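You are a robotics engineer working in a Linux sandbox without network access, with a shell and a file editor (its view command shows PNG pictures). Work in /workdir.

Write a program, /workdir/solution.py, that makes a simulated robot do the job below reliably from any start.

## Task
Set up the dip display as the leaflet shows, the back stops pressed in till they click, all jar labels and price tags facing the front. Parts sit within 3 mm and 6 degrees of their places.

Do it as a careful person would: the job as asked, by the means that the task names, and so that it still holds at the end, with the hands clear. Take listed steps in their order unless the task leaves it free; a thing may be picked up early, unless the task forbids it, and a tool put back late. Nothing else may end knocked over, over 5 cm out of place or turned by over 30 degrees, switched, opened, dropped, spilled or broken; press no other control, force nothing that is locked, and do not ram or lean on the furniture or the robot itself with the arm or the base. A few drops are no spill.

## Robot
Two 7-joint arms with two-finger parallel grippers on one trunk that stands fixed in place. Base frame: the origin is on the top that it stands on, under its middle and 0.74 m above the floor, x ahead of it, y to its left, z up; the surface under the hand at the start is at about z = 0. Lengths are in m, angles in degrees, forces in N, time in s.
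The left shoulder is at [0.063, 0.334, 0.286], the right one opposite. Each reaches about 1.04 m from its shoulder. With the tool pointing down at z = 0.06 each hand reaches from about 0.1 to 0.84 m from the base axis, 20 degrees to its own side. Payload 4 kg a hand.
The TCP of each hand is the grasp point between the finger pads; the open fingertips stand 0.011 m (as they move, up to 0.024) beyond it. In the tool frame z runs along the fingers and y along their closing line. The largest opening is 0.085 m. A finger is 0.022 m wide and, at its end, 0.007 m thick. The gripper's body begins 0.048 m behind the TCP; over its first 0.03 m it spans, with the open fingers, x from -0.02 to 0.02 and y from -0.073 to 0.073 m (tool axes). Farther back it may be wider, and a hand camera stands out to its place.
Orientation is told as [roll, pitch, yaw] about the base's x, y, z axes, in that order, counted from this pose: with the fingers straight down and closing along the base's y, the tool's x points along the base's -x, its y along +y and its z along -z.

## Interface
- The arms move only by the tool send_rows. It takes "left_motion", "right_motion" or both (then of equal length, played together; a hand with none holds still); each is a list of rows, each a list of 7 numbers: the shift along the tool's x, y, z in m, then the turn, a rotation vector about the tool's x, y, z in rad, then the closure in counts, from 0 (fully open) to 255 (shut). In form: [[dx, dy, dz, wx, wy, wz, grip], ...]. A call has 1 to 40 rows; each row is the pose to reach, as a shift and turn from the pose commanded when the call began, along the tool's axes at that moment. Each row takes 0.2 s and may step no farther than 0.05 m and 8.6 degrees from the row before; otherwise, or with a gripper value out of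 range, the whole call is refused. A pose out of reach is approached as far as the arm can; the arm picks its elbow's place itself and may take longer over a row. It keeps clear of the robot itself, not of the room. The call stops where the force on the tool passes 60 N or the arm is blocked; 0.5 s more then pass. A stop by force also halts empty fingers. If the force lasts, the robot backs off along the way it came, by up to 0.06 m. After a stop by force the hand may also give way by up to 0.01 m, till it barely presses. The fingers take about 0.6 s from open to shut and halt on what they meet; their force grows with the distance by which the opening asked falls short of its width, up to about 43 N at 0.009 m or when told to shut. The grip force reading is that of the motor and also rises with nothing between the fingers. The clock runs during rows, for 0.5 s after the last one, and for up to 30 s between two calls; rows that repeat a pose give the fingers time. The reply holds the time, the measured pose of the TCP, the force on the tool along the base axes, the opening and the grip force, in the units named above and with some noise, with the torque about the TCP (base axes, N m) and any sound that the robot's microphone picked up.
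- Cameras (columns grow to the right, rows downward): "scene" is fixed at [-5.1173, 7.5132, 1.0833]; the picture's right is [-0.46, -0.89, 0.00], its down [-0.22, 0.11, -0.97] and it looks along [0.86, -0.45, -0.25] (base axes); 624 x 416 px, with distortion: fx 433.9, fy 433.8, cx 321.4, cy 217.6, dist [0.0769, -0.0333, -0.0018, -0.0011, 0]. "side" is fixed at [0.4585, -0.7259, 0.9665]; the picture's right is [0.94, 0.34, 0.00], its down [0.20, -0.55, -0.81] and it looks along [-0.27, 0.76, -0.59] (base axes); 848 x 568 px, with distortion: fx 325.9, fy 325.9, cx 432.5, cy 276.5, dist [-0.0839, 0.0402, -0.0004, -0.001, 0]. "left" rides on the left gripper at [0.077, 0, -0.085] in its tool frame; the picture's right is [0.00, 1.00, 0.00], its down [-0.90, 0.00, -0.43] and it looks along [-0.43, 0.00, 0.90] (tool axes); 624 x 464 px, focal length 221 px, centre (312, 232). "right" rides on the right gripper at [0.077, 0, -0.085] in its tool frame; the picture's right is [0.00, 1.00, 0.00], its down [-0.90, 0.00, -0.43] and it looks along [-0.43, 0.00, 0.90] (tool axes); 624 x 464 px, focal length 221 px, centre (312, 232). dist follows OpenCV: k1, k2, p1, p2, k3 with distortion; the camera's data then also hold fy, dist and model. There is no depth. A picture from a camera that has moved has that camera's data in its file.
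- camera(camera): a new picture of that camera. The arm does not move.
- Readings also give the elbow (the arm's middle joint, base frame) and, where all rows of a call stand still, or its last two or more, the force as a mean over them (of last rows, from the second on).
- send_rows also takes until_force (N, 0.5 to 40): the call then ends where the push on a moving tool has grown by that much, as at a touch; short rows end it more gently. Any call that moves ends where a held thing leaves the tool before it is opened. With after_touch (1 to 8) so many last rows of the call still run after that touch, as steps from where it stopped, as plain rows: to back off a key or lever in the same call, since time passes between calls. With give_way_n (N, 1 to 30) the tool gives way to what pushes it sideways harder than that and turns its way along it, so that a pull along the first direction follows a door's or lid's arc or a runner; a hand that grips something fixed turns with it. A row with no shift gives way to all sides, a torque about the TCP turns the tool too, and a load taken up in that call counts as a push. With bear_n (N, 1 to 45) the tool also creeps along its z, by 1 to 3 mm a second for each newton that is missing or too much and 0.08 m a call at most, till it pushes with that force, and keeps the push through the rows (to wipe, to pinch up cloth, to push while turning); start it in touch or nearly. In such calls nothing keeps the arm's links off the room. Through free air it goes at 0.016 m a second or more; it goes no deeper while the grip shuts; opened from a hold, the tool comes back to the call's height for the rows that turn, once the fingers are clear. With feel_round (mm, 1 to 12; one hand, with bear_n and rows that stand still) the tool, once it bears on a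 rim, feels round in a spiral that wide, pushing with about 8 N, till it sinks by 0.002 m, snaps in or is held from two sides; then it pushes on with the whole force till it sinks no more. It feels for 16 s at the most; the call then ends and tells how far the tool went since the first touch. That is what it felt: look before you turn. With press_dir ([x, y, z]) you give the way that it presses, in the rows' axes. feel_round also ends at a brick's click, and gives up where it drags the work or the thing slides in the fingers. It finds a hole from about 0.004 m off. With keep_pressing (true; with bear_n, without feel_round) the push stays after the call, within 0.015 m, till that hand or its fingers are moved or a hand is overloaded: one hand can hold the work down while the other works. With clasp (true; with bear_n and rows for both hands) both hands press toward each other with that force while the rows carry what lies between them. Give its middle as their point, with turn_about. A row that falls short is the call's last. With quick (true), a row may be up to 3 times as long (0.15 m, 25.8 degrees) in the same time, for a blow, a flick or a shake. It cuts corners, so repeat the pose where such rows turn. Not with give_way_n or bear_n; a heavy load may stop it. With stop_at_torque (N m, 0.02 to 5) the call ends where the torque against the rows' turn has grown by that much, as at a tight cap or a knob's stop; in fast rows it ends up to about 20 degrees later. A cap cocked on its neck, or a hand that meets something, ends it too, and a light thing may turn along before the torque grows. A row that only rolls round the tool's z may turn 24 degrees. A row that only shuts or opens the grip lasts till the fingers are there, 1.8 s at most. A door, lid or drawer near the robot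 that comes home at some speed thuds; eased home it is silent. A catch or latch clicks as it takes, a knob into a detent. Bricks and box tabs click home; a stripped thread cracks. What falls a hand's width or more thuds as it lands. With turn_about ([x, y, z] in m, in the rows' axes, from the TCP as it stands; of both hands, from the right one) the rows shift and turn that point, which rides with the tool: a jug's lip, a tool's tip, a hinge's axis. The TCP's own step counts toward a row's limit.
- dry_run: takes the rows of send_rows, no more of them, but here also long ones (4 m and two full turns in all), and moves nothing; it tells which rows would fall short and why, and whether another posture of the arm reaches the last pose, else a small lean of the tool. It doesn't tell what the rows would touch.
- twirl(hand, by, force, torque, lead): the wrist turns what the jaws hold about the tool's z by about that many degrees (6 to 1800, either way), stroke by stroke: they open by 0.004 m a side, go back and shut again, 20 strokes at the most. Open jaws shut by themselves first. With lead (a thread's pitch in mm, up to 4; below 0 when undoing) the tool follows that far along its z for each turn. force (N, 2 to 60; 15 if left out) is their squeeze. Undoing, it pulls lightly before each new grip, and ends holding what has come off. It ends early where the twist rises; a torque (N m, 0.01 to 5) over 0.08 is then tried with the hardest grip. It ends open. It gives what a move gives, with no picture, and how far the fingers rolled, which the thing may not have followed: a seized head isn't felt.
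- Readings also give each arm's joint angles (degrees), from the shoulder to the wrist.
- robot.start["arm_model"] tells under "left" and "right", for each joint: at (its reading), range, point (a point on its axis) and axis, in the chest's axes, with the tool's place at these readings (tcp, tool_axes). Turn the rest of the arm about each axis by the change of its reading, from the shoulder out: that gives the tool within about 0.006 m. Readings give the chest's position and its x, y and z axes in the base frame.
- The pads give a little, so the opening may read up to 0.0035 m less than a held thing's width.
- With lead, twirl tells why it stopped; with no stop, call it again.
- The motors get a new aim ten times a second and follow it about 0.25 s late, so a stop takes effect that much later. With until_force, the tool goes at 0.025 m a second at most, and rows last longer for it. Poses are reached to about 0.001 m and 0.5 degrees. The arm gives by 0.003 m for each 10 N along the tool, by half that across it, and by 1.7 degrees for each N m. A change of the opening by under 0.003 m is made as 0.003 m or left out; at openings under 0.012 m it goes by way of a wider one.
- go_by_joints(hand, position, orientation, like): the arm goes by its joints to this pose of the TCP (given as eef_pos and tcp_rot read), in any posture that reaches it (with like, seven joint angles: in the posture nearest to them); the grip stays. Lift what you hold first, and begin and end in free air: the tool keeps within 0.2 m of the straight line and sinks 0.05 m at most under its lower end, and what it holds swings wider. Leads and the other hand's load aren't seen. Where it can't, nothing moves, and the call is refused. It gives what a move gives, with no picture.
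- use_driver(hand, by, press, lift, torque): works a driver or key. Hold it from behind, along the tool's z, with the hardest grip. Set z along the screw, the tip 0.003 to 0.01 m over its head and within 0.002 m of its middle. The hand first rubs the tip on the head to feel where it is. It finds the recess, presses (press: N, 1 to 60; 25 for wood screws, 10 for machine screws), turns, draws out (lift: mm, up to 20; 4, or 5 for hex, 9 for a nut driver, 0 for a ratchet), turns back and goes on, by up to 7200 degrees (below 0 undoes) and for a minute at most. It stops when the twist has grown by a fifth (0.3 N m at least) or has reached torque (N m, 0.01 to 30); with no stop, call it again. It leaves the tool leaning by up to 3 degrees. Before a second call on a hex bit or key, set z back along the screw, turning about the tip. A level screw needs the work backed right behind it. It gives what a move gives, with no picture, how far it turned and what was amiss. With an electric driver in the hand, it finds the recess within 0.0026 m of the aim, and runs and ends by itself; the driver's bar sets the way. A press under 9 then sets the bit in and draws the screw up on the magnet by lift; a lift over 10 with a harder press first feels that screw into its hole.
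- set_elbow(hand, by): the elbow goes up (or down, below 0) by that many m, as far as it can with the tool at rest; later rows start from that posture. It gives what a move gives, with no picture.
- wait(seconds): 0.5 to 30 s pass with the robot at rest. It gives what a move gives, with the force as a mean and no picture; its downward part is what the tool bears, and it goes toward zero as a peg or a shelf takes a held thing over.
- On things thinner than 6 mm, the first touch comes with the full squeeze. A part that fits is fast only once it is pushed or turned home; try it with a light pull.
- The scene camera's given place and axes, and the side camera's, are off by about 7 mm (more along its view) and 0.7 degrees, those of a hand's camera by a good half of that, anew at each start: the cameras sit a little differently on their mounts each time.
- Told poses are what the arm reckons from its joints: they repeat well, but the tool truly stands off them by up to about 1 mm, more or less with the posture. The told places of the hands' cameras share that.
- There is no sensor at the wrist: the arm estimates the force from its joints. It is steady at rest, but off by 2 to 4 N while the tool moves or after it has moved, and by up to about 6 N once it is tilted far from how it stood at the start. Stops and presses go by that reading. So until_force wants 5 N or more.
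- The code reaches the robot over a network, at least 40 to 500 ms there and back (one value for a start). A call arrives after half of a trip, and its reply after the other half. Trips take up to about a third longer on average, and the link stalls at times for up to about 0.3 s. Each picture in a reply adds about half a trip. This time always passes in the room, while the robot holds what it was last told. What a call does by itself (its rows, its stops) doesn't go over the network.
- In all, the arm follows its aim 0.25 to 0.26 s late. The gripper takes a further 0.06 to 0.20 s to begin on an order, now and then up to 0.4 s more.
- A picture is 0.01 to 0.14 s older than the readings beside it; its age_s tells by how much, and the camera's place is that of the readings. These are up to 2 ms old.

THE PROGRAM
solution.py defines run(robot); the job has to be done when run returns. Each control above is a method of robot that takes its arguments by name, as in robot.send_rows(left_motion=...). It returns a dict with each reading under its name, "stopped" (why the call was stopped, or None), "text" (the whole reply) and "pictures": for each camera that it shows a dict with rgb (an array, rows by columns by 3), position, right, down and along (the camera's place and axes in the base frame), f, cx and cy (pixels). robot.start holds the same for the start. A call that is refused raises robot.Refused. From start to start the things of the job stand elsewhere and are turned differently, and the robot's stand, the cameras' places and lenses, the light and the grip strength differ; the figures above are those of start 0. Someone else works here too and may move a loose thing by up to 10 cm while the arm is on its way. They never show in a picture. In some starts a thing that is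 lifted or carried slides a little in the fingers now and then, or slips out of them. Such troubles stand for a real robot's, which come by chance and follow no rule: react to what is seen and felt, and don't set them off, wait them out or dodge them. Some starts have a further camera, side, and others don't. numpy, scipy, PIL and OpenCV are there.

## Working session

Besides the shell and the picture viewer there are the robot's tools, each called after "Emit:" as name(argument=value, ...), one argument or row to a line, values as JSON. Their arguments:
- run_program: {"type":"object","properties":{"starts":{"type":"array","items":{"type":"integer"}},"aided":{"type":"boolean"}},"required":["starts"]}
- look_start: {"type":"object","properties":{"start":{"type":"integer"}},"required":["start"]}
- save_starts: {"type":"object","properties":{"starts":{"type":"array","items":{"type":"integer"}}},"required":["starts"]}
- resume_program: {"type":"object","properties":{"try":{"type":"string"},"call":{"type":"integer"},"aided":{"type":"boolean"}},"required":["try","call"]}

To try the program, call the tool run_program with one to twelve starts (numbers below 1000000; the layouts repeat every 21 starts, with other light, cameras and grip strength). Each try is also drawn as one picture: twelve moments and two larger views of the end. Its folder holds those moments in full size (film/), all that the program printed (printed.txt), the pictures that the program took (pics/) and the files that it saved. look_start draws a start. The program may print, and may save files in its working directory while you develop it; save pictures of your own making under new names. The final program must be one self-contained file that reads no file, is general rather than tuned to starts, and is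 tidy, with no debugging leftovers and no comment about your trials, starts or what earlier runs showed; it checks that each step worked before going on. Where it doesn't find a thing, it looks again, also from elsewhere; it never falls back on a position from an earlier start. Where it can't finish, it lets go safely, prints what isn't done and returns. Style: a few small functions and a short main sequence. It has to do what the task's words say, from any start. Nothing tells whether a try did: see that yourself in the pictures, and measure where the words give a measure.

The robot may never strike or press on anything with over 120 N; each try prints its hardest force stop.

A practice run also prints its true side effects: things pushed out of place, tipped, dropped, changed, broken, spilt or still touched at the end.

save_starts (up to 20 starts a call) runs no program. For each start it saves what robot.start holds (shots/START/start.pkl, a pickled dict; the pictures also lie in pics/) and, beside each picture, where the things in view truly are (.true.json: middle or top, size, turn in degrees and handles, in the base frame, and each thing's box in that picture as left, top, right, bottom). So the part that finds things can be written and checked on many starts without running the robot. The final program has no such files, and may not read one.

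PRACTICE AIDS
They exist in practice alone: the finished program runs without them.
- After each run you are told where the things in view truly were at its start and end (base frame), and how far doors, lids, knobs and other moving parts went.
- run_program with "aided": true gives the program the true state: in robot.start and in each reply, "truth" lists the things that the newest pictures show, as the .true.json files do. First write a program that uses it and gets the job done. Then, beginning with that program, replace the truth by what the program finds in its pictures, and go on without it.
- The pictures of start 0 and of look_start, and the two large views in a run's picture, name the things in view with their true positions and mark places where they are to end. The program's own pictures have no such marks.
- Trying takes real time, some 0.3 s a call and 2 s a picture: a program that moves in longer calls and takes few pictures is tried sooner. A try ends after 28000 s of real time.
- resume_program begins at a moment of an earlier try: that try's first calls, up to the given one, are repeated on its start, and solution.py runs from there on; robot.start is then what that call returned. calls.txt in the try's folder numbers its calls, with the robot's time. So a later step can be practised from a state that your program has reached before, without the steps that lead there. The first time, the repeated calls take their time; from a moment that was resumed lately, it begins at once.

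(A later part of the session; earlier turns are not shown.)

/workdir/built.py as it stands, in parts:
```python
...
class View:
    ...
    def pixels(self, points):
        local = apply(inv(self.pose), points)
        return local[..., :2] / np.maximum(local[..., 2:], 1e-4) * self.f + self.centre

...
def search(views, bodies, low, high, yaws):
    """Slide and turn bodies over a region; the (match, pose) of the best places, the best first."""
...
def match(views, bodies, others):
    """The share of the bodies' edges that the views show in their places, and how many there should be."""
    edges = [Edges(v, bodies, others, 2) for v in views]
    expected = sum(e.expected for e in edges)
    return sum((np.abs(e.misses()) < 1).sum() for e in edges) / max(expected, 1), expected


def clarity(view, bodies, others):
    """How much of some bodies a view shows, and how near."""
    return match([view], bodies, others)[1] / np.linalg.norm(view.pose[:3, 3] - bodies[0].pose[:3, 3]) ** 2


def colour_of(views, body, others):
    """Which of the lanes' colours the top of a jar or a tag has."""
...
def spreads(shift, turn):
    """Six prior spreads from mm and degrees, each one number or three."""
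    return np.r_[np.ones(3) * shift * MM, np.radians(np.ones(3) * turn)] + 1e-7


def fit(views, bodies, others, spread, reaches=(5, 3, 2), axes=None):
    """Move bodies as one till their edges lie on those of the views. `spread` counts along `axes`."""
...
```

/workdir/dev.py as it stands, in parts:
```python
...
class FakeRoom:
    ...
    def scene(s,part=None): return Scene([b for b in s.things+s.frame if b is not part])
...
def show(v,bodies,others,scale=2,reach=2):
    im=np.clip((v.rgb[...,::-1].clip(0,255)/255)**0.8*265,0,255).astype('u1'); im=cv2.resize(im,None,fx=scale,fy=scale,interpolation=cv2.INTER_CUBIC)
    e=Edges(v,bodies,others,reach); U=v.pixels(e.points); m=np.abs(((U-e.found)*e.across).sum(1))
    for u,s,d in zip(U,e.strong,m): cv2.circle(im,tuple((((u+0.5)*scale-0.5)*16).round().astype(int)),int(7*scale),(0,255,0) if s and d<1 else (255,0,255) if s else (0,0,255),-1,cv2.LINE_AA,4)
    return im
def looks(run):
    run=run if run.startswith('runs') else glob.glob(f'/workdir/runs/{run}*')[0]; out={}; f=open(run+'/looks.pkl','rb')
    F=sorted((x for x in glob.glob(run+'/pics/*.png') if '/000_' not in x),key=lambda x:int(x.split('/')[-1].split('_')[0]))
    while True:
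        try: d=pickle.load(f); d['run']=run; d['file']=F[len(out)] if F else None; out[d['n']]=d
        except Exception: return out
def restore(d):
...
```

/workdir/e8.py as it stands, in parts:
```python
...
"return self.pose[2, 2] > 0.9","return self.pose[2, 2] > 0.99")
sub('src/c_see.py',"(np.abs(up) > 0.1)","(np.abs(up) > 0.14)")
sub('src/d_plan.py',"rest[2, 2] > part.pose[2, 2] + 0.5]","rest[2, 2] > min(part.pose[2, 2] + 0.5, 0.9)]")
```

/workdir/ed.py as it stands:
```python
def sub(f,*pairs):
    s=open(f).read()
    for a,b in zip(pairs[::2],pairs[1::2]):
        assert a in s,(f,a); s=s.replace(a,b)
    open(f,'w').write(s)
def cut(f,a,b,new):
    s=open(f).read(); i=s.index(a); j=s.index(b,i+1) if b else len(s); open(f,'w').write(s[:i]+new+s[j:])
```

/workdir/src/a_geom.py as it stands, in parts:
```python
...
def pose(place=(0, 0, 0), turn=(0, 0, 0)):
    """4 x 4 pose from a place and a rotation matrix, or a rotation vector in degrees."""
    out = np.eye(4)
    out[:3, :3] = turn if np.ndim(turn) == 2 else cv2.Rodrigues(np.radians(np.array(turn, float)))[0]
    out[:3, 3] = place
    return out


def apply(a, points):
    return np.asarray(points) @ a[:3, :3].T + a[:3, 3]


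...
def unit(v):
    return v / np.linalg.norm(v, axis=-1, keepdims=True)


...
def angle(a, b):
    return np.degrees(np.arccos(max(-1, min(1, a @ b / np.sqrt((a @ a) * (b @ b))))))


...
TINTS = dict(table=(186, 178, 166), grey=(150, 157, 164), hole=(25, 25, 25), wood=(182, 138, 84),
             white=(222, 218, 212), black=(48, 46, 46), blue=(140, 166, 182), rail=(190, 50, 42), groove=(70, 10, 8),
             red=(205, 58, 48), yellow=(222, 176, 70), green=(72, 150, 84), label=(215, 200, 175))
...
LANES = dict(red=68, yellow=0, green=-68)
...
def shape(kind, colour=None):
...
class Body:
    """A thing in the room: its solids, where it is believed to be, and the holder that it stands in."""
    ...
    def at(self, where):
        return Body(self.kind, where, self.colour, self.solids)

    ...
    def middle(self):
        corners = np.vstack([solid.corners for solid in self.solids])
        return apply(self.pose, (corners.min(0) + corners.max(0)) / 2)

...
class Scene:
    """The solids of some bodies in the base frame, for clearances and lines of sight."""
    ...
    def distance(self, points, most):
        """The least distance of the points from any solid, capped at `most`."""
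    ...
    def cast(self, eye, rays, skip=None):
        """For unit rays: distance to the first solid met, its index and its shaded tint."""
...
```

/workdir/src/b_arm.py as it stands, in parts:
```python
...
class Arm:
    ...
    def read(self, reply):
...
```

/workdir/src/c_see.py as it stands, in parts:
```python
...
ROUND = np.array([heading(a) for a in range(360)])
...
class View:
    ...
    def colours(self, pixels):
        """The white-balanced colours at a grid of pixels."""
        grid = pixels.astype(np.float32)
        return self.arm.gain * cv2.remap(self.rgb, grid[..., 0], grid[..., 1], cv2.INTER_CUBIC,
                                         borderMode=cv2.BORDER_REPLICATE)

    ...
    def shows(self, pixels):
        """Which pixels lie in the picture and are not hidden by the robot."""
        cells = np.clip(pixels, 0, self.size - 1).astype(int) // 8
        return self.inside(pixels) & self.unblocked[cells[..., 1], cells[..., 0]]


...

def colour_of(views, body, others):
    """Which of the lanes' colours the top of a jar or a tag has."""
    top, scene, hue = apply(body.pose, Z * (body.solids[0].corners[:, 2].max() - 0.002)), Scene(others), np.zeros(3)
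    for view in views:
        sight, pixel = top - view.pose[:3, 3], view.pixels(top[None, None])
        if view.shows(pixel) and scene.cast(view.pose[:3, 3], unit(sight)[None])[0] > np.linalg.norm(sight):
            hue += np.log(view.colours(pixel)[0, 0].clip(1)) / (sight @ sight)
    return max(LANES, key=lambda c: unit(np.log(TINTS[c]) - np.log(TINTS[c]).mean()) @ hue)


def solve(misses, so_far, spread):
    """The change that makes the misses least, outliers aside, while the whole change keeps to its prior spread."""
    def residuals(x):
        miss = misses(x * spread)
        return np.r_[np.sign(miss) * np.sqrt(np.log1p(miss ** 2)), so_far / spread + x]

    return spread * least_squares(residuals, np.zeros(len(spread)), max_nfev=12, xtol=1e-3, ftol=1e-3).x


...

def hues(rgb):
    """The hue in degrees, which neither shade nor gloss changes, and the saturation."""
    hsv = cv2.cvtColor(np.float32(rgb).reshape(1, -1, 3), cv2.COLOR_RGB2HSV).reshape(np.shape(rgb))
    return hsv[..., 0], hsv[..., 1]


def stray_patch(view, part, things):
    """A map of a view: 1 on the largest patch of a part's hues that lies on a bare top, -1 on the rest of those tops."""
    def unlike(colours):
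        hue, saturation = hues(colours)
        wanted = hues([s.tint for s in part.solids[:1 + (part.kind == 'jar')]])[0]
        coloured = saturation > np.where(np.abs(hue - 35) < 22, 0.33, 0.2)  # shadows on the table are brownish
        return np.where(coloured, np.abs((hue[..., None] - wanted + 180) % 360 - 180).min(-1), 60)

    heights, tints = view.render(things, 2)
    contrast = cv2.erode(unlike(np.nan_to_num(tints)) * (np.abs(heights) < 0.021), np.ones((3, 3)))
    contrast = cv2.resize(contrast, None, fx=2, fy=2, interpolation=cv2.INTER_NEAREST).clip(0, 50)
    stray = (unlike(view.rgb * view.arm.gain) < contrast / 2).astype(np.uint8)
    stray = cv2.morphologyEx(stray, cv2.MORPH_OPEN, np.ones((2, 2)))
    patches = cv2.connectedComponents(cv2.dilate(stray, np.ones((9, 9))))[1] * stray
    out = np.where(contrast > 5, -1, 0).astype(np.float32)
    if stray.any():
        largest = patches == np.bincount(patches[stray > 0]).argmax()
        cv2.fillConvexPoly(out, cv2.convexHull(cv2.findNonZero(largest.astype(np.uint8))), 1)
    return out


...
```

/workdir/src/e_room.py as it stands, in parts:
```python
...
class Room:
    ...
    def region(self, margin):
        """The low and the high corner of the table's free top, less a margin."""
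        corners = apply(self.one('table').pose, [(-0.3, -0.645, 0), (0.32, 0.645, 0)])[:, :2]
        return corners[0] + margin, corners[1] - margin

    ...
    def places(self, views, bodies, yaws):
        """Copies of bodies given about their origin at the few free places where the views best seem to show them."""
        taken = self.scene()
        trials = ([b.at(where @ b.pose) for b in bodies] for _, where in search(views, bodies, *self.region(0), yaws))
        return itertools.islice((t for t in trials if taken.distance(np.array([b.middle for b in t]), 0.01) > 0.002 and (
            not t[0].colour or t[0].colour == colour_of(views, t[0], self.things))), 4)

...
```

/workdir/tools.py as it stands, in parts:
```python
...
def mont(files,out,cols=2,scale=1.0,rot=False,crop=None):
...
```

Emit:
run_program(
  starts=[84,86,91,89,96,94],
  aided=true,
)

```text
start 84: the program ran to its end; ended at 230 s after 129 calls; force stops 0; side effects: none; picture: runs/027_start84/film.png
truly, at the start (base frame, m): lane divider middle [0.273, 0.416, 0.034], turned -84.0 degrees; lane divider middle [0.277, 0.38, 0.034], turned -84.0 degrees; lane divider middle [0.281, 0.344, 0.034], turned -84.0 degrees; lane divider middle [0.285, 0.309, 0.034], turned -84.0 degrees; front fence middle [0.269, 0.452, 0.023], turned 6.0 degrees; red price tag middle [0.149, -0.103, 0.026], turned -82.0 degrees; red bean curd jar middle [0.335, -0.195, 0.037], turned -130.0 degrees; red bean curd jar middle [0.423, -0.296, 0.037], turned -21.0 degrees; yellow price tag middle [0.159, -0.177, 0.026], turned -82.0 degrees; yellow sesame dip jar middle [0.334, -0.302, 0.037], turned -65.0 degrees; yellow sesame dip jar middle [0.433, -0.038, 0.037], turned -123.0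 degrees; green price tag middle [0.17, -0.251, 0.026], turned -82.0 degrees; green chive dip jar middle [0.337, -0.103, 0.037], turned -31.0 degrees; green chive dip jar middle [0.431, -0.199, 0.037], turned -116.0 degrees; offer flag middle [0.241, -0.293, 0.083], turned 8.0 degrees; back stop middle [0.214, -0.094, 0.037], turned -82.0 degrees
truly, at the end (base frame, m): lane divider middle [0.273, 0.416, 0.034], turned -84.0 degrees; lane divider middle [0.277, 0.38, 0.034], turned -84.0 degrees; lane divider middle [0.281, 0.344, 0.034], turned -84.0 degrees; lane divider middle [0.285, 0.309, 0.034], turned -84.0 degrees; front fence middle [0.269, 0.452, 0.023], turned 6.0 degrees; red price tag middle [0.149, -0.103, 0.026], turned -82.0 degrees; red bean curd jar middle [0.335, -0.195, 0.037], turned -130.0 degrees; red bean curd jar middle [0.423, -0.296, 0.037], turned -21.0 degrees; yellow price tag middle [0.159, -0.177, 0.026], turned -82.0 degrees; yellow sesame dip jar middle [0.433, -0.038, 0.037], turned -123.0 degrees; green price tag middle [0.17, -0.251, 0.026], turned -82.0 degrees; green chive dip jar middle [0.337, -0.103, 0.037], turned -31.0 degrees; green chive dip jar middle [0.431, -0.199, 0.037], turned -116.0 degrees; offer flag middle [0.241, -0.293, 0.083], turned 8.0 degrees; back stop middle [0.214, -0.094, 0.037], turned -82.0 degrees; back stop middle [0.224, -0.168, 0.037], turned -82.0 degrees
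CRASH
END t=230 cpu=21 calls=129

start 86: the program ran to its end; ended at 456 s after 324 calls; force stops 0; side effects: none; picture: runs/027_start86/film.png
truly, at the start (base frame, m): lane divider middle [0.347, 0.484, 0.034], turned -100.0 degrees; lane divider middle [0.341, 0.448, 0.034], turned -100.0 degrees; lane divider middle [0.335, 0.413, 0.034], turned -100.0 degrees; lane divider middle [0.328, 0.377, 0.034], turned -100.0 degrees; front fence middle [0.353, 0.519, 0.023], turned -10.0 degrees; red price tag middle [0.178, -0.034, 0.026], turned -111.0 degrees; red bean curd jar middle [0.335, -0.095, 0.037], turned -130.0 degrees; red bean curd jar middle [0.432, -0.223, 0.037], turned -30.0 degrees; yellow price tag middle [0.151, -0.104, 0.026], turned -111.0 degrees; yellow sesame dip jar middle [0.339, -0.218, 0.037], turned -75.0 degrees; yellow sesame dip jar middle [0.43, 0.008, 0.037], turned -107.0 degrees; green price tag middle [0.124, -0.173, 0.026], turned -111.0 degrees; green chive dip jar middle [0.335, -0.01, 0.037], turned -35.0 degrees; green chive dip jar middle [0.485, -0.085, 0.037], turned -147.0 degrees; offer flag middle [0.166, -0.245, 0.083], turned -21.0 degrees; back stop middle [0.239, -0.057, 0.037], turned -111.0 degrees
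truly, at the end (base frame, m): lane divider middle [0.435, 0.198, 0.014], turned 180.0 degrees; lane divider middle [0.29, 0.098, 0.034], turned -90.0 degrees; lane divider middle [0.335, 0.413, 0.034], turned -100.0 degrees; lane divider middle [0.329, 0.377, 0.034], turned -100.0 degrees; front fence middle [0.356, 0.279, 0.022], turned -25.0 degrees; red price tag middle [0.178, -0.034, 0.026], turned -111.0 degrees; red bean curd jar middle [0.336, -0.095, 0.037], turned -130.0 degrees; red bean curd jar middle [0.432, -0.223, 0.037], turned -30.0 degrees; yellow price tag middle [0.105, 0.079, 0.005], turned 82.0 degrees; yellow sesame dip jar middle [0.339, -0.218, 0.037], turned -75.0 degrees; yellow sesame dip jar middle [0.435, 0.001, 0.037], turned -109.0 degrees; green price tag middle [0.124, -0.173, 0.026], turned -111.0 degrees; green chive dip jar middle [0.403, 0.044, 0.027], turned -133.0 degrees; green chive dip jar middle [0.485, -0.085, 0.037], turned -147.0 degrees; offer flag middle [0.249, -0.152, 0.014], turned -17.0 degrees; back stop middle [0.303, 0.151, 0.036], turned -103.0 degrees
END t=456 cpu=38 calls=324

start 91: the program ran to its end; ended at 452 s after 283 calls; force stops 0; side effects: none; picture: runs/027_start91/film.png
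truly, at the start (base frame, m): lane divider middle [0.186, 0.193, 0.034], turned -90.0 degrees; lane divider middle [0.186, 0.157, 0.034], turned -90.0 degrees; lane divider middle [0.186, 0.121, 0.034], turned -90.0 degrees; lane divider middle [0.186, 0.085, 0.034], turned -90.0 degrees; front fence middle [0.186, 0.229, 0.023], turned 0.0 degrees; red price tag middle [0.185, -0.346, 0.026], turned -94.0 degrees; red bean curd jar middle [0.335, -0.395, 0.037], turned -130.0 degrees; red bean curd jar middle [0.501, -0.439, 0.037], turned -10.0 degrees; yellow price tag middle [0.18, -0.421, 0.026], turned -94.0 degrees; yellow sesame dip jar middle [0.345, -0.492, 0.037], turned -63.0 degrees; yellow sesame dip jar middle [0.445, -0.303, 0.037], turned -115.0 degrees; green price tag middle [0.174, -0.496, 0.026], turned -94.0 degrees; green chive dip jar middle [0.338, -0.3, 0.037], turned -25.0 degrees; green chive dip jar middle [0.42, -0.395, 0.037], turned -130.0 degrees; offer flag middle [0.236, -0.551, 0.083], turned -4.0 degrees; back stop middle [0.25, -0.351, 0.037], turned -94.0 degrees
truly, at the end (base frame, m): lane divider middle [0.186, 0.193, 0.034], turned -90.0 degrees; lane divider middle [0.186, 0.157, 0.034], turned -90.0 degrees; lane divider middle [0.186, 0.121, 0.034], turned -90.0 degrees; lane divider middle [0.152, 0.051, 0.014], turned 90.0 degrees; front fence middle [0.197, 0.215, 0.022], turned 1.0 degrees; red price tag middle [0.185, -0.346, 0.026], turned -94.0 degrees; red bean curd jar middle [0.335, -0.395, 0.037], turned -130.0 degrees; red bean curd jar middle [0.501, -0.439, 0.037], turned -10.0 degrees; yellow price tag middle [0.096, -0.166, 0.005], turned 33.0 degrees; yellow sesame dip jar middle [0.345, -0.492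, 0.037], turned -63.0 degrees; yellow sesame dip jar middle [0.445, -0.303, 0.037], turned -115.0 degrees; green price tag middle [0.175, -0.496, 0.026], turned -94.0 degrees; green chive dip jar middle [0.302, -0.185, 0.057], turned -86.0 degrees; green chive dip jar middle [0.42, -0.395, 0.037], turned -130.0 degrees; offer flag middle [0.464, -0.169, 0.003], turned -90.0 degrees; back stop middle [0.249, -0.349, 0.037], turned -94.0 degrees
END t=452 cpu=41 calls=283

start 89: the program ran to its end; ended at 400 s after 279 calls; force stops 0; side effects: none; picture: runs/027_start89/film.png
truly, at the start (base frame, m): lane divider middle [0.241, 0.549, 0.034], turned -80.0 degrees; lane divider middle [0.248, 0.514, 0.034], turned -80.0 degrees; lane divider middle [0.254, 0.478, 0.034], turned -80.0 degrees; lane divider middle [0.26, 0.443, 0.034], turned -80.0 degrees; front fence middle [0.235, 0.585, 0.023], turned 10.0 degrees; red bean curd jar middle [0.285, -0.045, 0.037], turned -130.0 degrees; red bean curd jar middle [0.388, -0.138, 0.037], turned -55.0 degrees; yellow sesame dip jar middle [0.293, -0.142, 0.037], turned -62.0 degrees; yellow sesame dip jar middle [0.387, 0.115, 0.037], turned -131.0 degrees; green chive dip jar middle [0.288, 0.048, 0.037], turned -16.0 degrees; green chive dip jar middle [0.417, -0.029, 0.037], turned -99.0 degrees; offer flag middle [0.156, -0.163, 0.083], turned -10.0 degrees; back stop middle [0.19, 0.035, 0.037], turned -100.0 degrees; back stop middle [0.178, -0.039, 0.037], turned -100.0 degrees; back stop middle [0.165, -0.112, 0.037], turned -100.0 degrees; leaflet middle [0.583, 0.288, 0.133], turned -100.0 degrees
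truly, at the end (base frame, m): lane divider middle [0.24, 0.148, 0.034], turned -90.0 degrees; lane divider middle [0.386, 0.364, 0.014], turned 180.0 degrees; lane divider middle [0.254, 0.478, 0.034], turned -80.0 degrees; lane divider middle [0.26, 0.443, 0.034], turned -80.0 degrees; front fence middle [0.295, 0.406, 0.007], turned 11.0 degrees; red price tag middle [0.126, 0.047, 0.026], turned -100.0 degrees; red bean curd jar middle [0.285, -0.045, 0.037], turned -130.0 degrees; red bean curd jar middle [0.388, -0.138, 0.037], turned -55.0 degrees; yellow price tag middle [0.114, -0.027, 0.026], turned -100.0 degrees; yellow sesame dip jar middle [0.293, -0.142, 0.037], turned -62.0 degrees; yellow sesame dip jar middle [0.32, 0.19, 0.057], turned -114.0 degrees; green price tag middle [0.075, 0.038, 0.005], turned -116.0 degrees; green chive dip jar middle [0.288, 0.048, 0.037], turned -16.0 degrees; green chive dip jar middle [0.417, -0.029, 0.037], turned -99.0 degrees; offer flag middle [0.156, -0.163, 0.083], turned -10.0 degrees; back stop middle [0.234, 0.097, 0.015], turned 92.0 degrees
END t=399 cpu=33 calls=279

start 96: the program ran to its end; ended at 557 s after 358 calls; force stops 0; side effects: none; picture: runs/027_start96/film.png
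truly, at the start (base frame, m): lane divider middle [0.207, 0.131, 0.034], turned -66.0 degrees; lane divider middle [0.222, 0.098, 0.034], turned -66.0 degrees; lane divider middle [0.237, 0.065, 0.034], turned -66.0 degrees; lane divider middle [0.251, 0.032, 0.034], turned -66.0 degrees; front fence middle [0.193, 0.164, 0.023], turned 24.0 degrees; red price tag middle [0.16, -0.464, 0.026], turned -84.0 degrees; red bean curd jar middle [0.335, -0.495, 0.037], turned -130.0 degrees; red bean curd jar middle [0.443, -0.611, 0.037], turned -45.0 degrees; yellow price tag middle [0.168, -0.539, 0.026], turned -84.0 degrees; yellow sesame dip jar middle [0.339, -0.628, 0.037], turned -76.0 degrees; yellow sesame dip jar middle [0.439, -0.377, 0.037], turned -98.0 degrees; green price tag middle [0.176, -0.613, 0.026], turned -84.0 degrees; green chive dip jar middle [0.335, -0.41, 0.037], turned -35.0 degrees; green chive dip jar middle [0.427, -0.483, 0.037], turned -158.0 degrees; offer flag middle [0.247, -0.657, 0.083], turned 6.0 degrees; back stop middle [0.225, -0.457, 0.037], turned -84.0 degrees
truly, at the end (base frame, m): lane divider middle [0.207, 0.131, 0.034], turned -66.0 degrees; lane divider middle [0.222, 0.098, 0.034], turned -66.0 degrees; lane divider middle [0.221, -0.049, 0.009], turned -90.0 degrees; lane divider middle [0.29, -0.302, 0.034], turned -90.0 degrees; front fence middle [0.253, -0.05, 0.022], turned -46.0 degrees; red price tag middle [0.278, -0.42, 0.005], turned -3.0 degrees; red bean curd jar middle [0.335, -0.495, 0.037], turned -130.0 degrees; red bean curd jar middle [0.443, -0.611, 0.037], turned -45.0 degrees; yellow price tag middle [0.168, -0.538, 0.026], turned -84.0 degrees; yellow sesame dip jar middle [0.339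, -0.628, 0.037], turned -76.0 degrees; yellow sesame dip jar middle [0.439, -0.377, 0.037], turned -98.0 degrees; green price tag middle [0.177, -0.613, 0.026], turned -84.0 degrees; green chive dip jar middle [0.332, -0.352, 0.037], turned -58.0 degrees; green chive dip jar middle [0.427, -0.483, 0.037], turned -158.0 degrees; offer flag middle [0.418, -0.271, 0.003], turned -25.0 degrees; back stop middle [0.225, -0.456, 0.037], turned -84.0 degrees
END t=557 cpu=40 calls=358

start 94: the program ran to its end; ended at 438 s after 337 calls; force stops 0; side effects: none; picture: runs/027_start94/film.png
truly, at the start (base frame, m): lane divider middle [0.23, 0.053, 0.034], turned -70.0 degrees; lane divider middle [0.242, 0.019, 0.034], turned -70.0 degrees; lane divider middle [0.254, -0.015, 0.034], turned -70.0 degrees; lane divider middle [0.267, -0.048, 0.034], turned -70.0 degrees; front fence middle [0.217, 0.087, 0.023], turned 20.0 degrees; red price tag middle [0.124, -0.491, 0.026], turned -118.0 degrees; red bean curd jar middle [0.285, -0.545, 0.037], turned -130.0 degrees; red bean curd jar middle [0.389, -0.648, 0.037], turned -31.0 degrees; yellow price tag middle [0.088, -0.558, 0.026], turned -118.0 degrees; yellow sesame dip jar middle [0.27, -0.632, 0.037], turned -93.0 degrees; yellow sesame dip jar middle [0.413, -0.366, 0.037], turned -75.0 degrees; green price tag middle [0.053, -0.624, 0.026], turned -118.0 degrees; green chive dip jar middle [0.295, -0.456, 0.037], turned -46.0 degrees; green chive dip jar middle [0.384, -0.494, 0.037], turned -152.0 degrees; offer flag middle [0.087, -0.7, 0.083], turned -28.0 degrees; back stop middle [0.181, -0.522, 0.037], turned -118.0 degrees
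truly, at the end (base frame, m): lane divider middle [0.23, 0.053, 0.034], turned -70.0 degrees; lane divider middle [0.281, -0.094, 0.013], turned 110.0 degrees; lane divider middle [0.24, -0.216, 0.034], turned -90.0 degrees; lane divider middle [0.24, -0.284, 0.034], turned -90.0 degrees; front fence middle [0.191, -0.072, 0.026], turned -6.0 degrees; red price tag middle [0.124, -0.491, 0.026], turned -118.0 degrees; red bean curd jar middle [0.35, -0.581, 0.027], turned -142.0 degrees; red bean curd jar middle [0.389, -0.648, 0.037], turned -31.0 degrees; yellow price tag middle [0.088, -0.558, 0.026], turned -118.0 degrees; yellow sesame dip jar middle [0.27, -0.632, 0.037], turned -93.0 degrees; yellow sesame dip jar middle [0.413, -0.366, 0.037], turned -75.0 degrees; green price tag middle [0.172, -0.414, 0.005], turned -117.0 degrees; green chive dip jar middle [0.295, -0.456, 0.037], turned -46.0 degrees; green chive dip jar middle [0.384, -0.494, 0.037], turned -152.0 degrees; offer flag middle [0.239, -0.872, 0.003], turned 9.0 degrees; back stop middle [0.181, -0.522, 0.037], turned -118.0 degrees
END t=438 cpu=35 calls=337
```

```bash
cd /workdir; tail -22 runs/027_start84/log.txt | cut -c1-180; grep -H "^TRUTH\|^LOST\|Mishap" runs/027*/log.txt | sed 's/runs.027_start//; s/.log.txt//' | paste - - | cut -c1-170
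```

```text
 !! discover: Trouble cannot find the red jar
!! survey: Trouble cannot find the red jar
Traceback (most recent call last):
  File "solution.py", line 1720, in run
    try: _run(_S)
         ~~~~^^^^
  File "solution.py", line 1737, in _run
    room=Room(robot); room.survey()
                      ~~~~~~~~~~~^^
  File "solution.py", line 1675, in g
    try: r=f(*a,**k)
           ~^^^^^^^^
  File "solution.py", line 1268, in survey
    self.discover(views, [Body('jar', pose(), colour)], [0])
    ~~~~~~~~~~~~~^^^^^^^^^^^^^^^^^^^^^^^^^^^^^^^^^^^^^^^^^^^
  File "solution.py", line 1675, in g
    try: r=f(*a,**k)
           ~^^^^^^^^
  File "solution.py", line 1246, in discover
    raise Trouble(f'cannot find the {bodies[0]}')
<run_path>.Trouble: cannot find the red jar
END t=230 cpu=21 calls=129
86:LOST divider [0.34137017 0.238863   0.        ]	86:TRUTH [([0.435, 0.198, 0.014], 180.0, 92)]
86:LOST stop [0.34284683 0.13324977 0.        ]	86:TRUTH [([0.303, 0.151, 0.036], -103.0, 90)]
86:LOST fence [0.33629996 0.31346817 0.        ]	86:TRUTH [([0.356, 0.279, 0.022], -25.0, 90)]
86:LOST flag [ 0.22279103 -0.20254034  0.        ]	86:TRUTH [([0.249, -0.152, 0.014], -17.0, 89)]
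86:LOST yellow tag [0.17542412 0.02942079 0.        ]	86:TRUTH [([0.105, 0.079, 0.005], 82.0, 90)]
86:LOST green jar [0.32413142 0.04297548 0.        ]	86:TRUTH [([0.403, 0.044, 0.027], -133.0, 90)]
89:LOST divider [0.29305614 0.35975072 0.        ]	89:TRUTH [([0.386, 0.364, 0.014], 180.0, 90)]
89:LOST stop [0.25290592 0.1031986  0.        ]	89:TRUTH [([0.234, 0.097, 0.015], 92.0, 111)]
89:LOST fence [0.28927923 0.41123875 0.        ]	89:TRUTH [([0.295, 0.406, 0.007], 11.0, 106), ([0.248, 0.514, 0.01], -80.0, 0)]
89:LOST green tag [ 0.11168063 -0.00653669  0.        ]	89:TRUTH [([0.075, 0.038, 0.005], -116.0, 90)]
89:LOST yellow jar [0.32069782 0.19087561 0.        ]	89:TRUTH [([0.32, 0.19, 0.057], -114.0, 0)]
91:LOST divider [ 0.22985264 -0.00576393  0.        ]	91:TRUTH [([0.152, 0.051, 0.014], 90.0, 118)]
91:LOST stop [ 0.26540227 -0.40953073  0.        ]	91:TRUTH []
91:LOST fence [0.1947851  0.20434523 0.        ]	91:TRUTH [([0.197, 0.215, 0.022], 1.0, 90)]
91:LOST flag [ 0.40341999 -0.19661821  0.        ]	91:TRUTH [([0.403, -0.196, 0.078], -75.0, 0)]
91:LOST yellow tag [ 0.18211573 -0.12784777  0.        ]	91:TRUTH [([0.096, -0.166, 0.005], 33.0, 90)]
91:LOST green jar [ 0.30089897 -0.18029715  0.        ]	91:TRUTH [([0.302, -0.185, 0.057], -86.0, 0)]
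94:LOST divider [ 0.24839953 -0.08001352  0.        ]	94:TRUTH [([0.278, -0.093, 0.014], 110.0, 106)]
94:LOST fence [ 0.22151789 -0.09645535  0.        ]	94:TRUTH [([0.191, -0.072, 0.026], -6.0, 100)]
94:LOST flag [ 0.26361512 -0.60286928  0.        ]	94:TRUTH [([0.239, -0.872, 0.003], 9.0, 90)]
94:LOST green tag [ 0.17801653 -0.42739902  0.        ]	94:TRUTH [([0.172, -0.414, 0.005], -117.0, 90)]
94:LOST red jar [ 0.30110495 -0.51748492  0.        ]	94:TRUTH [([0.35, -0.581, 0.027], -142.0, 90)]
96:LOST divider [ 0.2847083 -0.0196001  0.       ]	96:TRUTH [([0.221, -0.049, 0.009], -90.0, 76)]
96:LOST stop [ 0.28023805 -0.49128516  0.        ]	96:TRUTH []
96:LOST fence [ 0.24844848 -0.06707652  0.        ]	96:TRUTH [([0.253, -0.05, 0.022], -46.0, 90)]
96:LOST flag [ 0.40862973 -0.34840744  0.        ]	96:TRUTH [([0.418, -0.271, 0.003], -25.0, 90)]
96:LOST red tag [ 0.23693874 -0.33813731  0.        ]	96:TRUTH [([0.278, -0.42, 0.005], -3.0, 90)]
96:LOST green jar [ 0.32815909 -0.35310218  0.        ]	96:TRUTH [([0.332, -0.352, 0.037], -58.0, 0)]
```

```bash
cd /workdir; grep -v "send_rows\|dry" runs/027_start84/log.txt | head -40 | cut -c1-170; python - <<'E'
from dev import *
L=looks('027_start84'); ns=list(L); print(ns)
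mont([L[n]['file'] for n in ns[:6]],'m1.png',3,0.75)
print(L[ns[-1]]['gain'],L[ns[-6]]['gain'])
E
```

```text
> survey #0 t=0 
      #5 t=13 set_elbow left 0.0665602903789041 [368.8 275.1 330.4] F [0.4, -0.3, -0.6] gap 0.0851  
 look #12 left (sweep) 
 look #15 left (sweep) 
      #16 t=32 set_elbow left 0.016147516126133743 [349.2 407.9 379.3] F [-2.5, -2.6, 0.0] gap 0.0851  
 look #19 left (sweep) 
      #20 t=38 set_elbow left 0.02431799087695563 [306.5 157.9 381.2] F [-0.9, -0.7, -1.3] gap 0.0851  
      #24 t=47 set_elbow right 0.02048564847543588 [ -63.1 -668.9  340.2] F [1.6, 0.5, -0.3] gap 0.0851  
 look #27 right (sweep) 
 look #30 right (sweep) 
 look #33 right (sweep) 
 = discover [] [base@[0. 0. 0.]/0] range(-48, 49, 6) -> base@[290.4  98.1   0. ]/-0 (1.6s)
 look #36 right (peek) 
 look #40 right (peek) 
      #41 t=72 set_elbow right 0.026705499580724323 [227.3 146.8 273.4] F [-1.3, 1.0, 1.6] gap 0.0851  
 look #44 right (peek) 
 look #48 right (peek) 
 look #58 left (peek) 
      #59 t=112 set_elbow left 0.07592864952984657 [252.6  31.7 235.9] F [-2.1, -0.6, 0.1] gap 0.0851  
 look #63 left (peek) 
 look #66 left (peek) 
 look #70 left (peek) 
 = calibrate [left right] [] base@[290.4  98.1   0. ]/-0 [table@[290.4  98.1   0. ]/-0] -> 0.894 (2.0s)
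 = discover [] [rack@[0. 0. 0.]/0] range(-48, 49, 6) -> rack@[277.2 379.9  -0. ]/6 (2.4s)
 = discover [] [board@[0. 0. 0.]/0] range(-48, 49, 6) -> board@[ 195.7 -181.6   -0. ]/8 (3.6s)
 = discover [] [red jar@[0. 0. 0.]/0] [0] -> red jar@[ 422.2 -295.7   -0. ]/-3 (0.8s)
 = discover [] [yellow jar@[0. 0. 0.]/0] [0] -> yellow jar@[432.1 -38.4  -0. ]/2 (0.8s)
 = discover [] [green jar@[0. 0. 0.]/0] [0] -> green jar@[ 430.1 -198.    -0. ]/-0 (0.8s)
  look #74 left (sweep) 
  look #77 left (sweep) 
  look #80 left (sweep) 
  look #83 left (sweep) 
      #84 t=160 set_elbow left 0.03471772224076897 [135.8 535.9 380.4] F [-1.2, -2.6, -0.8] gap 0.0851  
  look #90 right (sweep) 
  look #93 right (sweep) 
  look #96 right (sweep) 
  look #99 right (sweep) 
  look #105 left (sweep) 
  look #108 left (sweep) 
  look #111 left (sweep) 
[12, 15, 19, 27, 30, 33, 36, 40, 44, 48, 58, 63, 66, 70, 74, 77, 80, 83, 90, 93, 96, 99, 105, 108, 111, 114, 120, 123, 126, 129]
[1.3013 1.2973 1.2271] [1.4304 1.5472 1.5935]
```

View /workdir/m1.png

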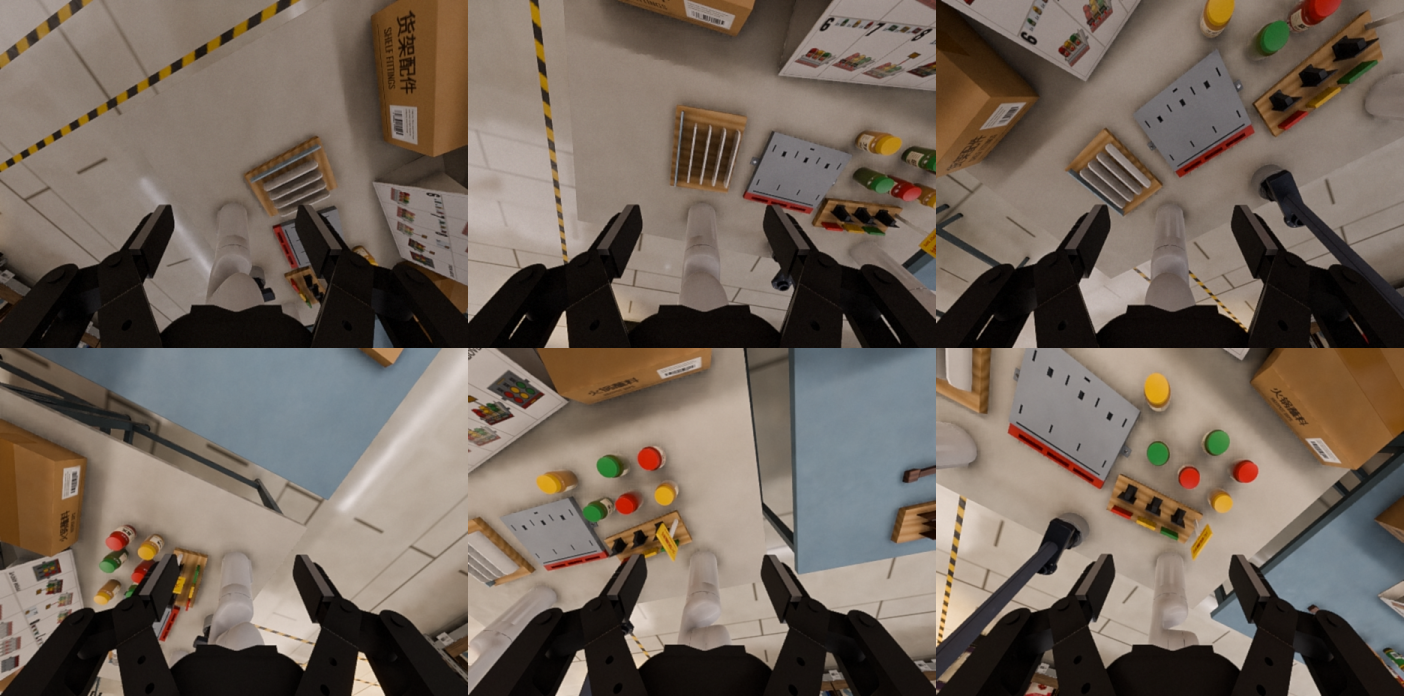

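```bash
cd /workdir; cat > t56.py <<'E'
from dev import *
L=looks('027_start84'); ns=list(L); last={L[n]['arm']:L[n] for n in ns}
W=restore(L[74])[1]; V=[]
for n in ns:
    d=dict(L[n]); d['mount']=last[d['arm']]['mount']; d['gain']=last[d['arm']]['gain']; V.append(restore(d)[0]); V[-1].n=n
class R(Room):
    def __init__(s,W): s.things=W; s.frame=[]
r=R(W); J=Body('jar',pose(),'red')
for views in (V[:14],V):
    S=search(views,[J],*r.region(0),[0])
    for m,p in S[:5]: print(round(m,2),p[:2,3],colour_of(views,J.at(p),W),r.scene().distance(J.at(p).middle[None],0.01))
    for t in r.places(views,[J],[0]):
        c=sorted(views,key=lambda v:-clarity(v,t,W))[:3]; p=t[0].pose[:2,3].copy()
        print(p,[v.n for v in c],fit(c,t,W,spreads((8,8,0),(0,0,4)),(7,4,2,2)),t[0].pose[:2,3],[np.round(match([v],t,W),2) for v in c])
        if np.hypot(*(p-[.335,-.195]))<0.02:
            ims=[]
            for v in c:
                u=v.pixels(t[0].middle).astype(int).clip(50,v.size-50); ims.append(show(v,t,W,4)[4*u[1]-200:4*u[1]+200,4*u[0]-200:4*u[0]+200])
            mont(ims,'m1.png',3)
E
OMP_NUM_THREADS=1 python t56.py
```

```text
0.47 [ 0.6091 -0.0928] red -0.03700000338924644
0.46 [ 0.3331 -0.1968] yellow 0.01
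0.43 [ 0.4211 -0.2968] red -0.022999999660136272
0.37 [ 0.6051 -0.4728] red -0.03700000338806726
0.36 [ 0.6011 -0.0008] red -0.03700000339362218
[ 0.0251 -0.0168] [66, 48, 36] (np.float64(0.3020833333333333), np.int64(96)) [ 0.0185 -0.0049] [array([ 0.34, 32.  ]), array([ 0.24, 33.  ]), array([ 0.32, 31.  ])]
[0.0691 0.2832] [40, 58, 63] (np.float64(0.13861386138613863), np.int64(101)) [0.0816 0.2814] [array([ 0.14, 35.  ]), array([ 0.09, 33.  ]), array([ 0.18, 33.  ])]
[0.1771 0.1232] [66, 63, 58] (np.float64(0.11160714285714286), np.int64(224)) [0.1736 0.1248] [array([ 0.09, 74.  ]), array([ 0.12, 76.  ]), array([ 0.12, 74.  ])]
[0.1771 0.0632] [66, 58, 36] (np.float64(0.15), np.int64(220)) [0.1806 0.0633] [array([ 0.12, 74.  ]), array([ 0.16, 73.  ]), array([ 0.16, 73.  ])]
0.45 [ 0.4211 -0.2968] red -0.022999999660136272
0.44 [ 0.3331 -0.1968] yellow 0.01
0.38 [ 0.6091 -0.0968] red -0.03700000338921482
0.32 [0.0291 0.0192] red 0.01
0.32 [ 0.6051 -0.0088] red -0.037000003391734655
[0.0291 0.0192] [66, 48, 58] (np.float64(0.29523809523809524), np.int64(105)) [0.0365 0.0209] [array([ 0.25, 36.  ]), array([ 0.39, 36.  ]), array([ 0.24, 33.  ])]
[0.1771 0.0992] [66, 63, 58] (np.float64(0.14864864864864866), np.int64(222)) [0.1722 0.0992] [array([ 0.16, 74.  ]), array([ 0.15, 74.  ]), array([ 0.14, 74.  ])]
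[ 0.0251 -0.0168] [66, 48, 36] (np.float64(0.3020833333333333), np.int64(96)) [ 0.0185 -0.0049] [array([ 0.34, 32.  ]), array([ 0.24, 33.  ]), array([ 0.32, 31.  ])]
[0.0691 0.2832] [40, 58, 63] (np.float64(0.13861386138613863), np.int64(101)) [0.0816 0.2814] [array([ 0.14, 35.  ]), array([ 0.09, 33.  ]), array([ 0.18, 33.  ])]
```

View /workdir/m1.png

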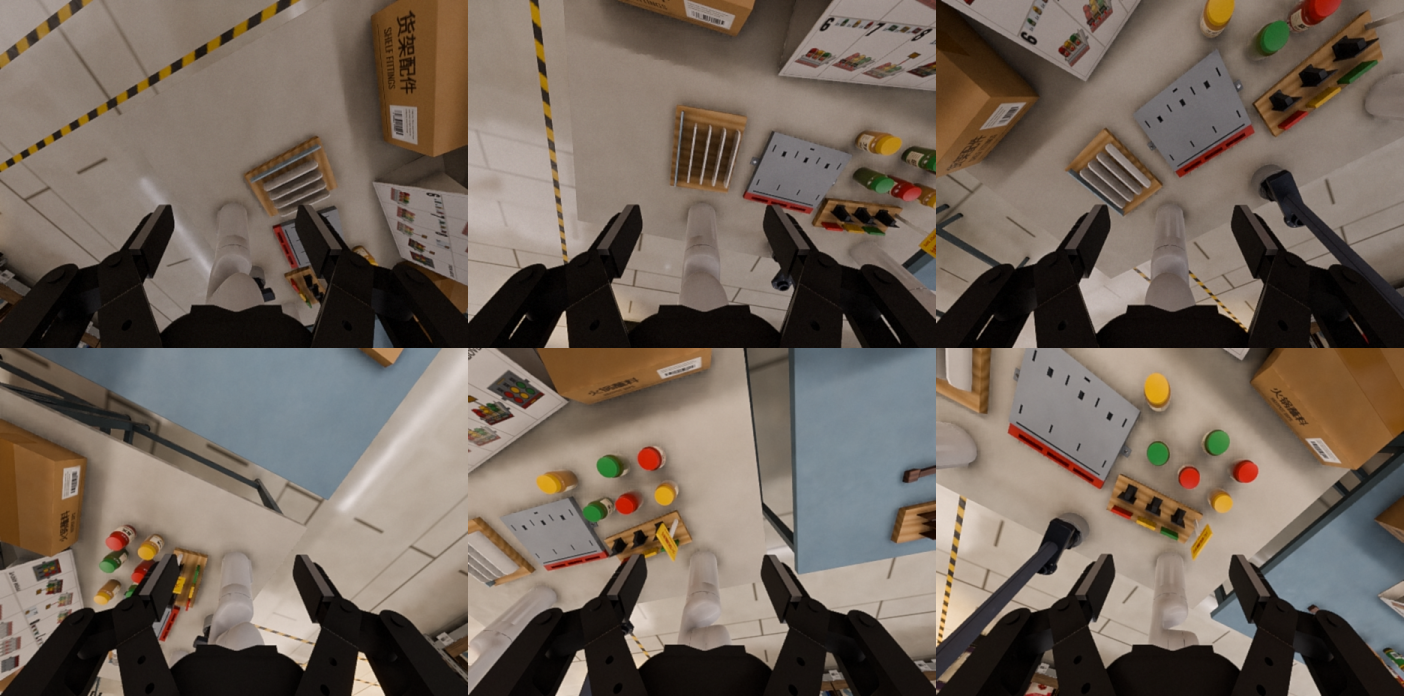

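```bash
cd /workdir; python - <<'E'
from ed import *
cut('src/c_see.py','def colour_of(','def solve(','''def hues(rgb):
    """The hue in degrees, which neither shade nor gloss changes, and the saturation."""
    hsv = cv2.cvtColor(np.float32(rgb).reshape(1, -1, 3), cv2.COLOR_RGB2HSV).reshape(np.shape(rgb))
    return hsv[..., 0], hsv[..., 1]


def colour_of(views, jar, others):
    """Which of the lanes' colours a jar's lid has. The steeper a view, the less can be in its way."""
    lid, scene, votes = apply(jar.pose, ROUND[::45] * 0.012 + Z * 0.074), Scene(others), collections.Counter()
    for view in views:
        sight, pixels = lid - view.pose[:3, 3], view.pixels(lid[None])
        free = view.shows(pixels)[0] & (scene.cast(view.pose[:3, 3], unit(sight))[0] > np.linalg.norm(sight, axis=1))
        hue, saturation = hues(view.colours(pixels)[0])
        for colour in LANES:
            alike = np.abs((hue - hues(TINTS[colour])[0] + 180) % 360 - 180) < 20
            votes[colour] += (free & alike & (saturation > 0.3)) @ unit(sight)[:, 2] ** 4
    return max(LANES, key=votes.get)


''')
s=open('src/c_see.py').read(); i=s.rindex('def hues('); j=s.index('def stray_patch'); open('src/c_see.py','w').write(s[:i]+s[j:])
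E
cat >> t56.py <<'E'
p=np.array([.3331,-.1968,.072])
for v in V[:14]:
    px=v.pixels(p[None,None]); print(v.n,v.shows(px)[0],v.colours(px)[0,0].round(),round(angle(v.pose[:3,3]-p,Z)),np.linalg.norm(v.pose[:3,3]-p).round(2))
E
OMP_NUM_THREADS=1 python t56.py | cut -c1-130; grep -n "colour_of" src/*.py
```

```text
0.47 [ 0.6091 -0.0928] red -0.03700000338924644
0.46 [ 0.3331 -0.1968] red 0.01
0.43 [ 0.4211 -0.2968] red -0.022999999660136272
0.37 [ 0.6051 -0.4728] red -0.03700000338806726
0.36 [ 0.6011 -0.0008] red -0.03700000339362218
[ 0.3331 -0.1968] [36, 70, 44] (np.float64(0.7453703703703703), np.int64(216)) [ 0.334  -0.1942] [array([ 0.76, 76.  ]), array([ 0
[ 0.0251 -0.0168] [66, 48, 36] (np.float64(0.3020833333333333), np.int64(96)) [ 0.0185 -0.0049] [array([ 0.34, 32.  ]), array([ 0.
[0.0691 0.2832] [40, 58, 63] (np.float64(0.13861386138613863), np.int64(101)) [0.0816 0.2814] [array([ 0.14, 35.  ]), array([ 0.09
[0.1771 0.1232] [66, 63, 58] (np.float64(0.11160714285714286), np.int64(224)) [0.1736 0.1248] [array([ 0.09, 74.  ]), array([ 0.12
0.45 [ 0.4211 -0.2968] red -0.022999999660136272
0.44 [ 0.3331 -0.1968] red 0.01
0.38 [ 0.6091 -0.0968] red -0.03700000338921482
0.32 [0.0291 0.0192] red 0.01
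0.32 [ 0.6051 -0.0088] red -0.037000003391734655
[ 0.3331 -0.1968] [36, 70, 44] (np.float64(0.7453703703703703), np.int64(216)) [ 0.334  -0.1942] [array([ 0.76, 76.  ]), array([ 0
[0.0291 0.0192] [66, 48, 58] (np.float64(0.29523809523809524), np.int64(105)) [0.0365 0.0209] [array([ 0.25, 36.  ]), array([ 0.39
[0.1771 0.0992] [66, 63, 58] (np.float64(0.14864864864864866), np.int64(222)) [0.1722 0.0992] [array([ 0.16, 74.  ]), array([ 0.15
[ 0.0251 -0.0168] [66, 48, 36] (np.float64(0.3020833333333333), np.int64(96)) [ 0.0185 -0.0049] [array([ 0.34, 32.  ]), array([ 0.
12 [False] [22. 16. 11.] 66 0.96
15 [ True] [237. 108. 106.] 58 0.74
19 [False] [222.  46.  24.] 39 0.5
27 [ True] [239.  48.  14.] 51 0.63
30 [ True] [252.  39.   3.] 32 0.47
33 [ True] [260.  55.  26.] 13 0.4
36 [ True] [276.  47.   8.] 51 0.39
40 [False] [267.  99.  75.] 54 0.43
44 [ True] [251.  42.   5.] 51 0.39
48 [False] [139.  12.  -0.] 50 0.39
58 [False] [64. 59. 53.] 51 0.38
63 [False] [156. 147. 130.] 51 0.38
66 [False] [122.  83.  43.] 51 0.39
70 [ True] [225. 106.  93.] 55 0.43
src/c_see.py:190:def colour_of(views, jar, others):
src/e_room.py:100:            not t[0].colour or t[0].colour == colour_of(views, t[0], self.things))), 4)
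```

```bash
cd /workdir; cat > cases.py <<'E'
from dev import *
import re,ast
def cases(pattern='027*'):
    "(run, part, lost spot, looks, truth)"
    for run in sorted(glob.glob('runs/'+pattern)):
        L=looks(run); log=open(run+'/log.txt').read()
        for m in re.finditer(r'LOST ([a-z ]+) \[([^\]]*)\](.*?)DONE',log,re.S):
            ns=[int(n) for n in re.findall(r'look #(\d+)',m[3])]; w=m[1].split()
            T=ast.literal_eval(re.search('TRUTH (.*)',m[3])[1])
            if T and T[0][2]==0 and w[-1]=='flag': T=[([.464,-.169,.003],-90,90)]
            yield run[-2:],Body(w[-1],pose(),w[0] if len(w)>1 else None),np.array(m[2].split(),float),[L[n] for n in ns],T[0] if T else None
def crop(im,u,h):
    return np.pad(im,((h,h),(h,h),(0,0)))[u[1]:u[1]+2*h,u[0]:u[0]+2*h]
if __name__=='__main__':
    ims=[]
    for run,part,spot,D,T in cases():
        if part.kind in ('jar','tag') or not T: continue
        v=restore(D[1])[0]; u=v.pixels(np.array(T[0])).astype(int).clip(0,v.size)
        ims.append(crop((v.rgb*v.arm.gain).clip(0,255)[...,::-1].astype('u1'),u,115)); print(run,part,end='; ')
    mont(ims,'m1.png',6)
E
OMP_NUM_THREADS=1 python cases.py
```

```text
86 divider; 86 stop; 86 fence; 86 flag; 89 divider; 89 stop; 89 fence; 91 divider; 91 fence; 91 flag; 94 divider; 94 fence; 94 flag; 96 divider; 96 fence; 96 flag; 
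```

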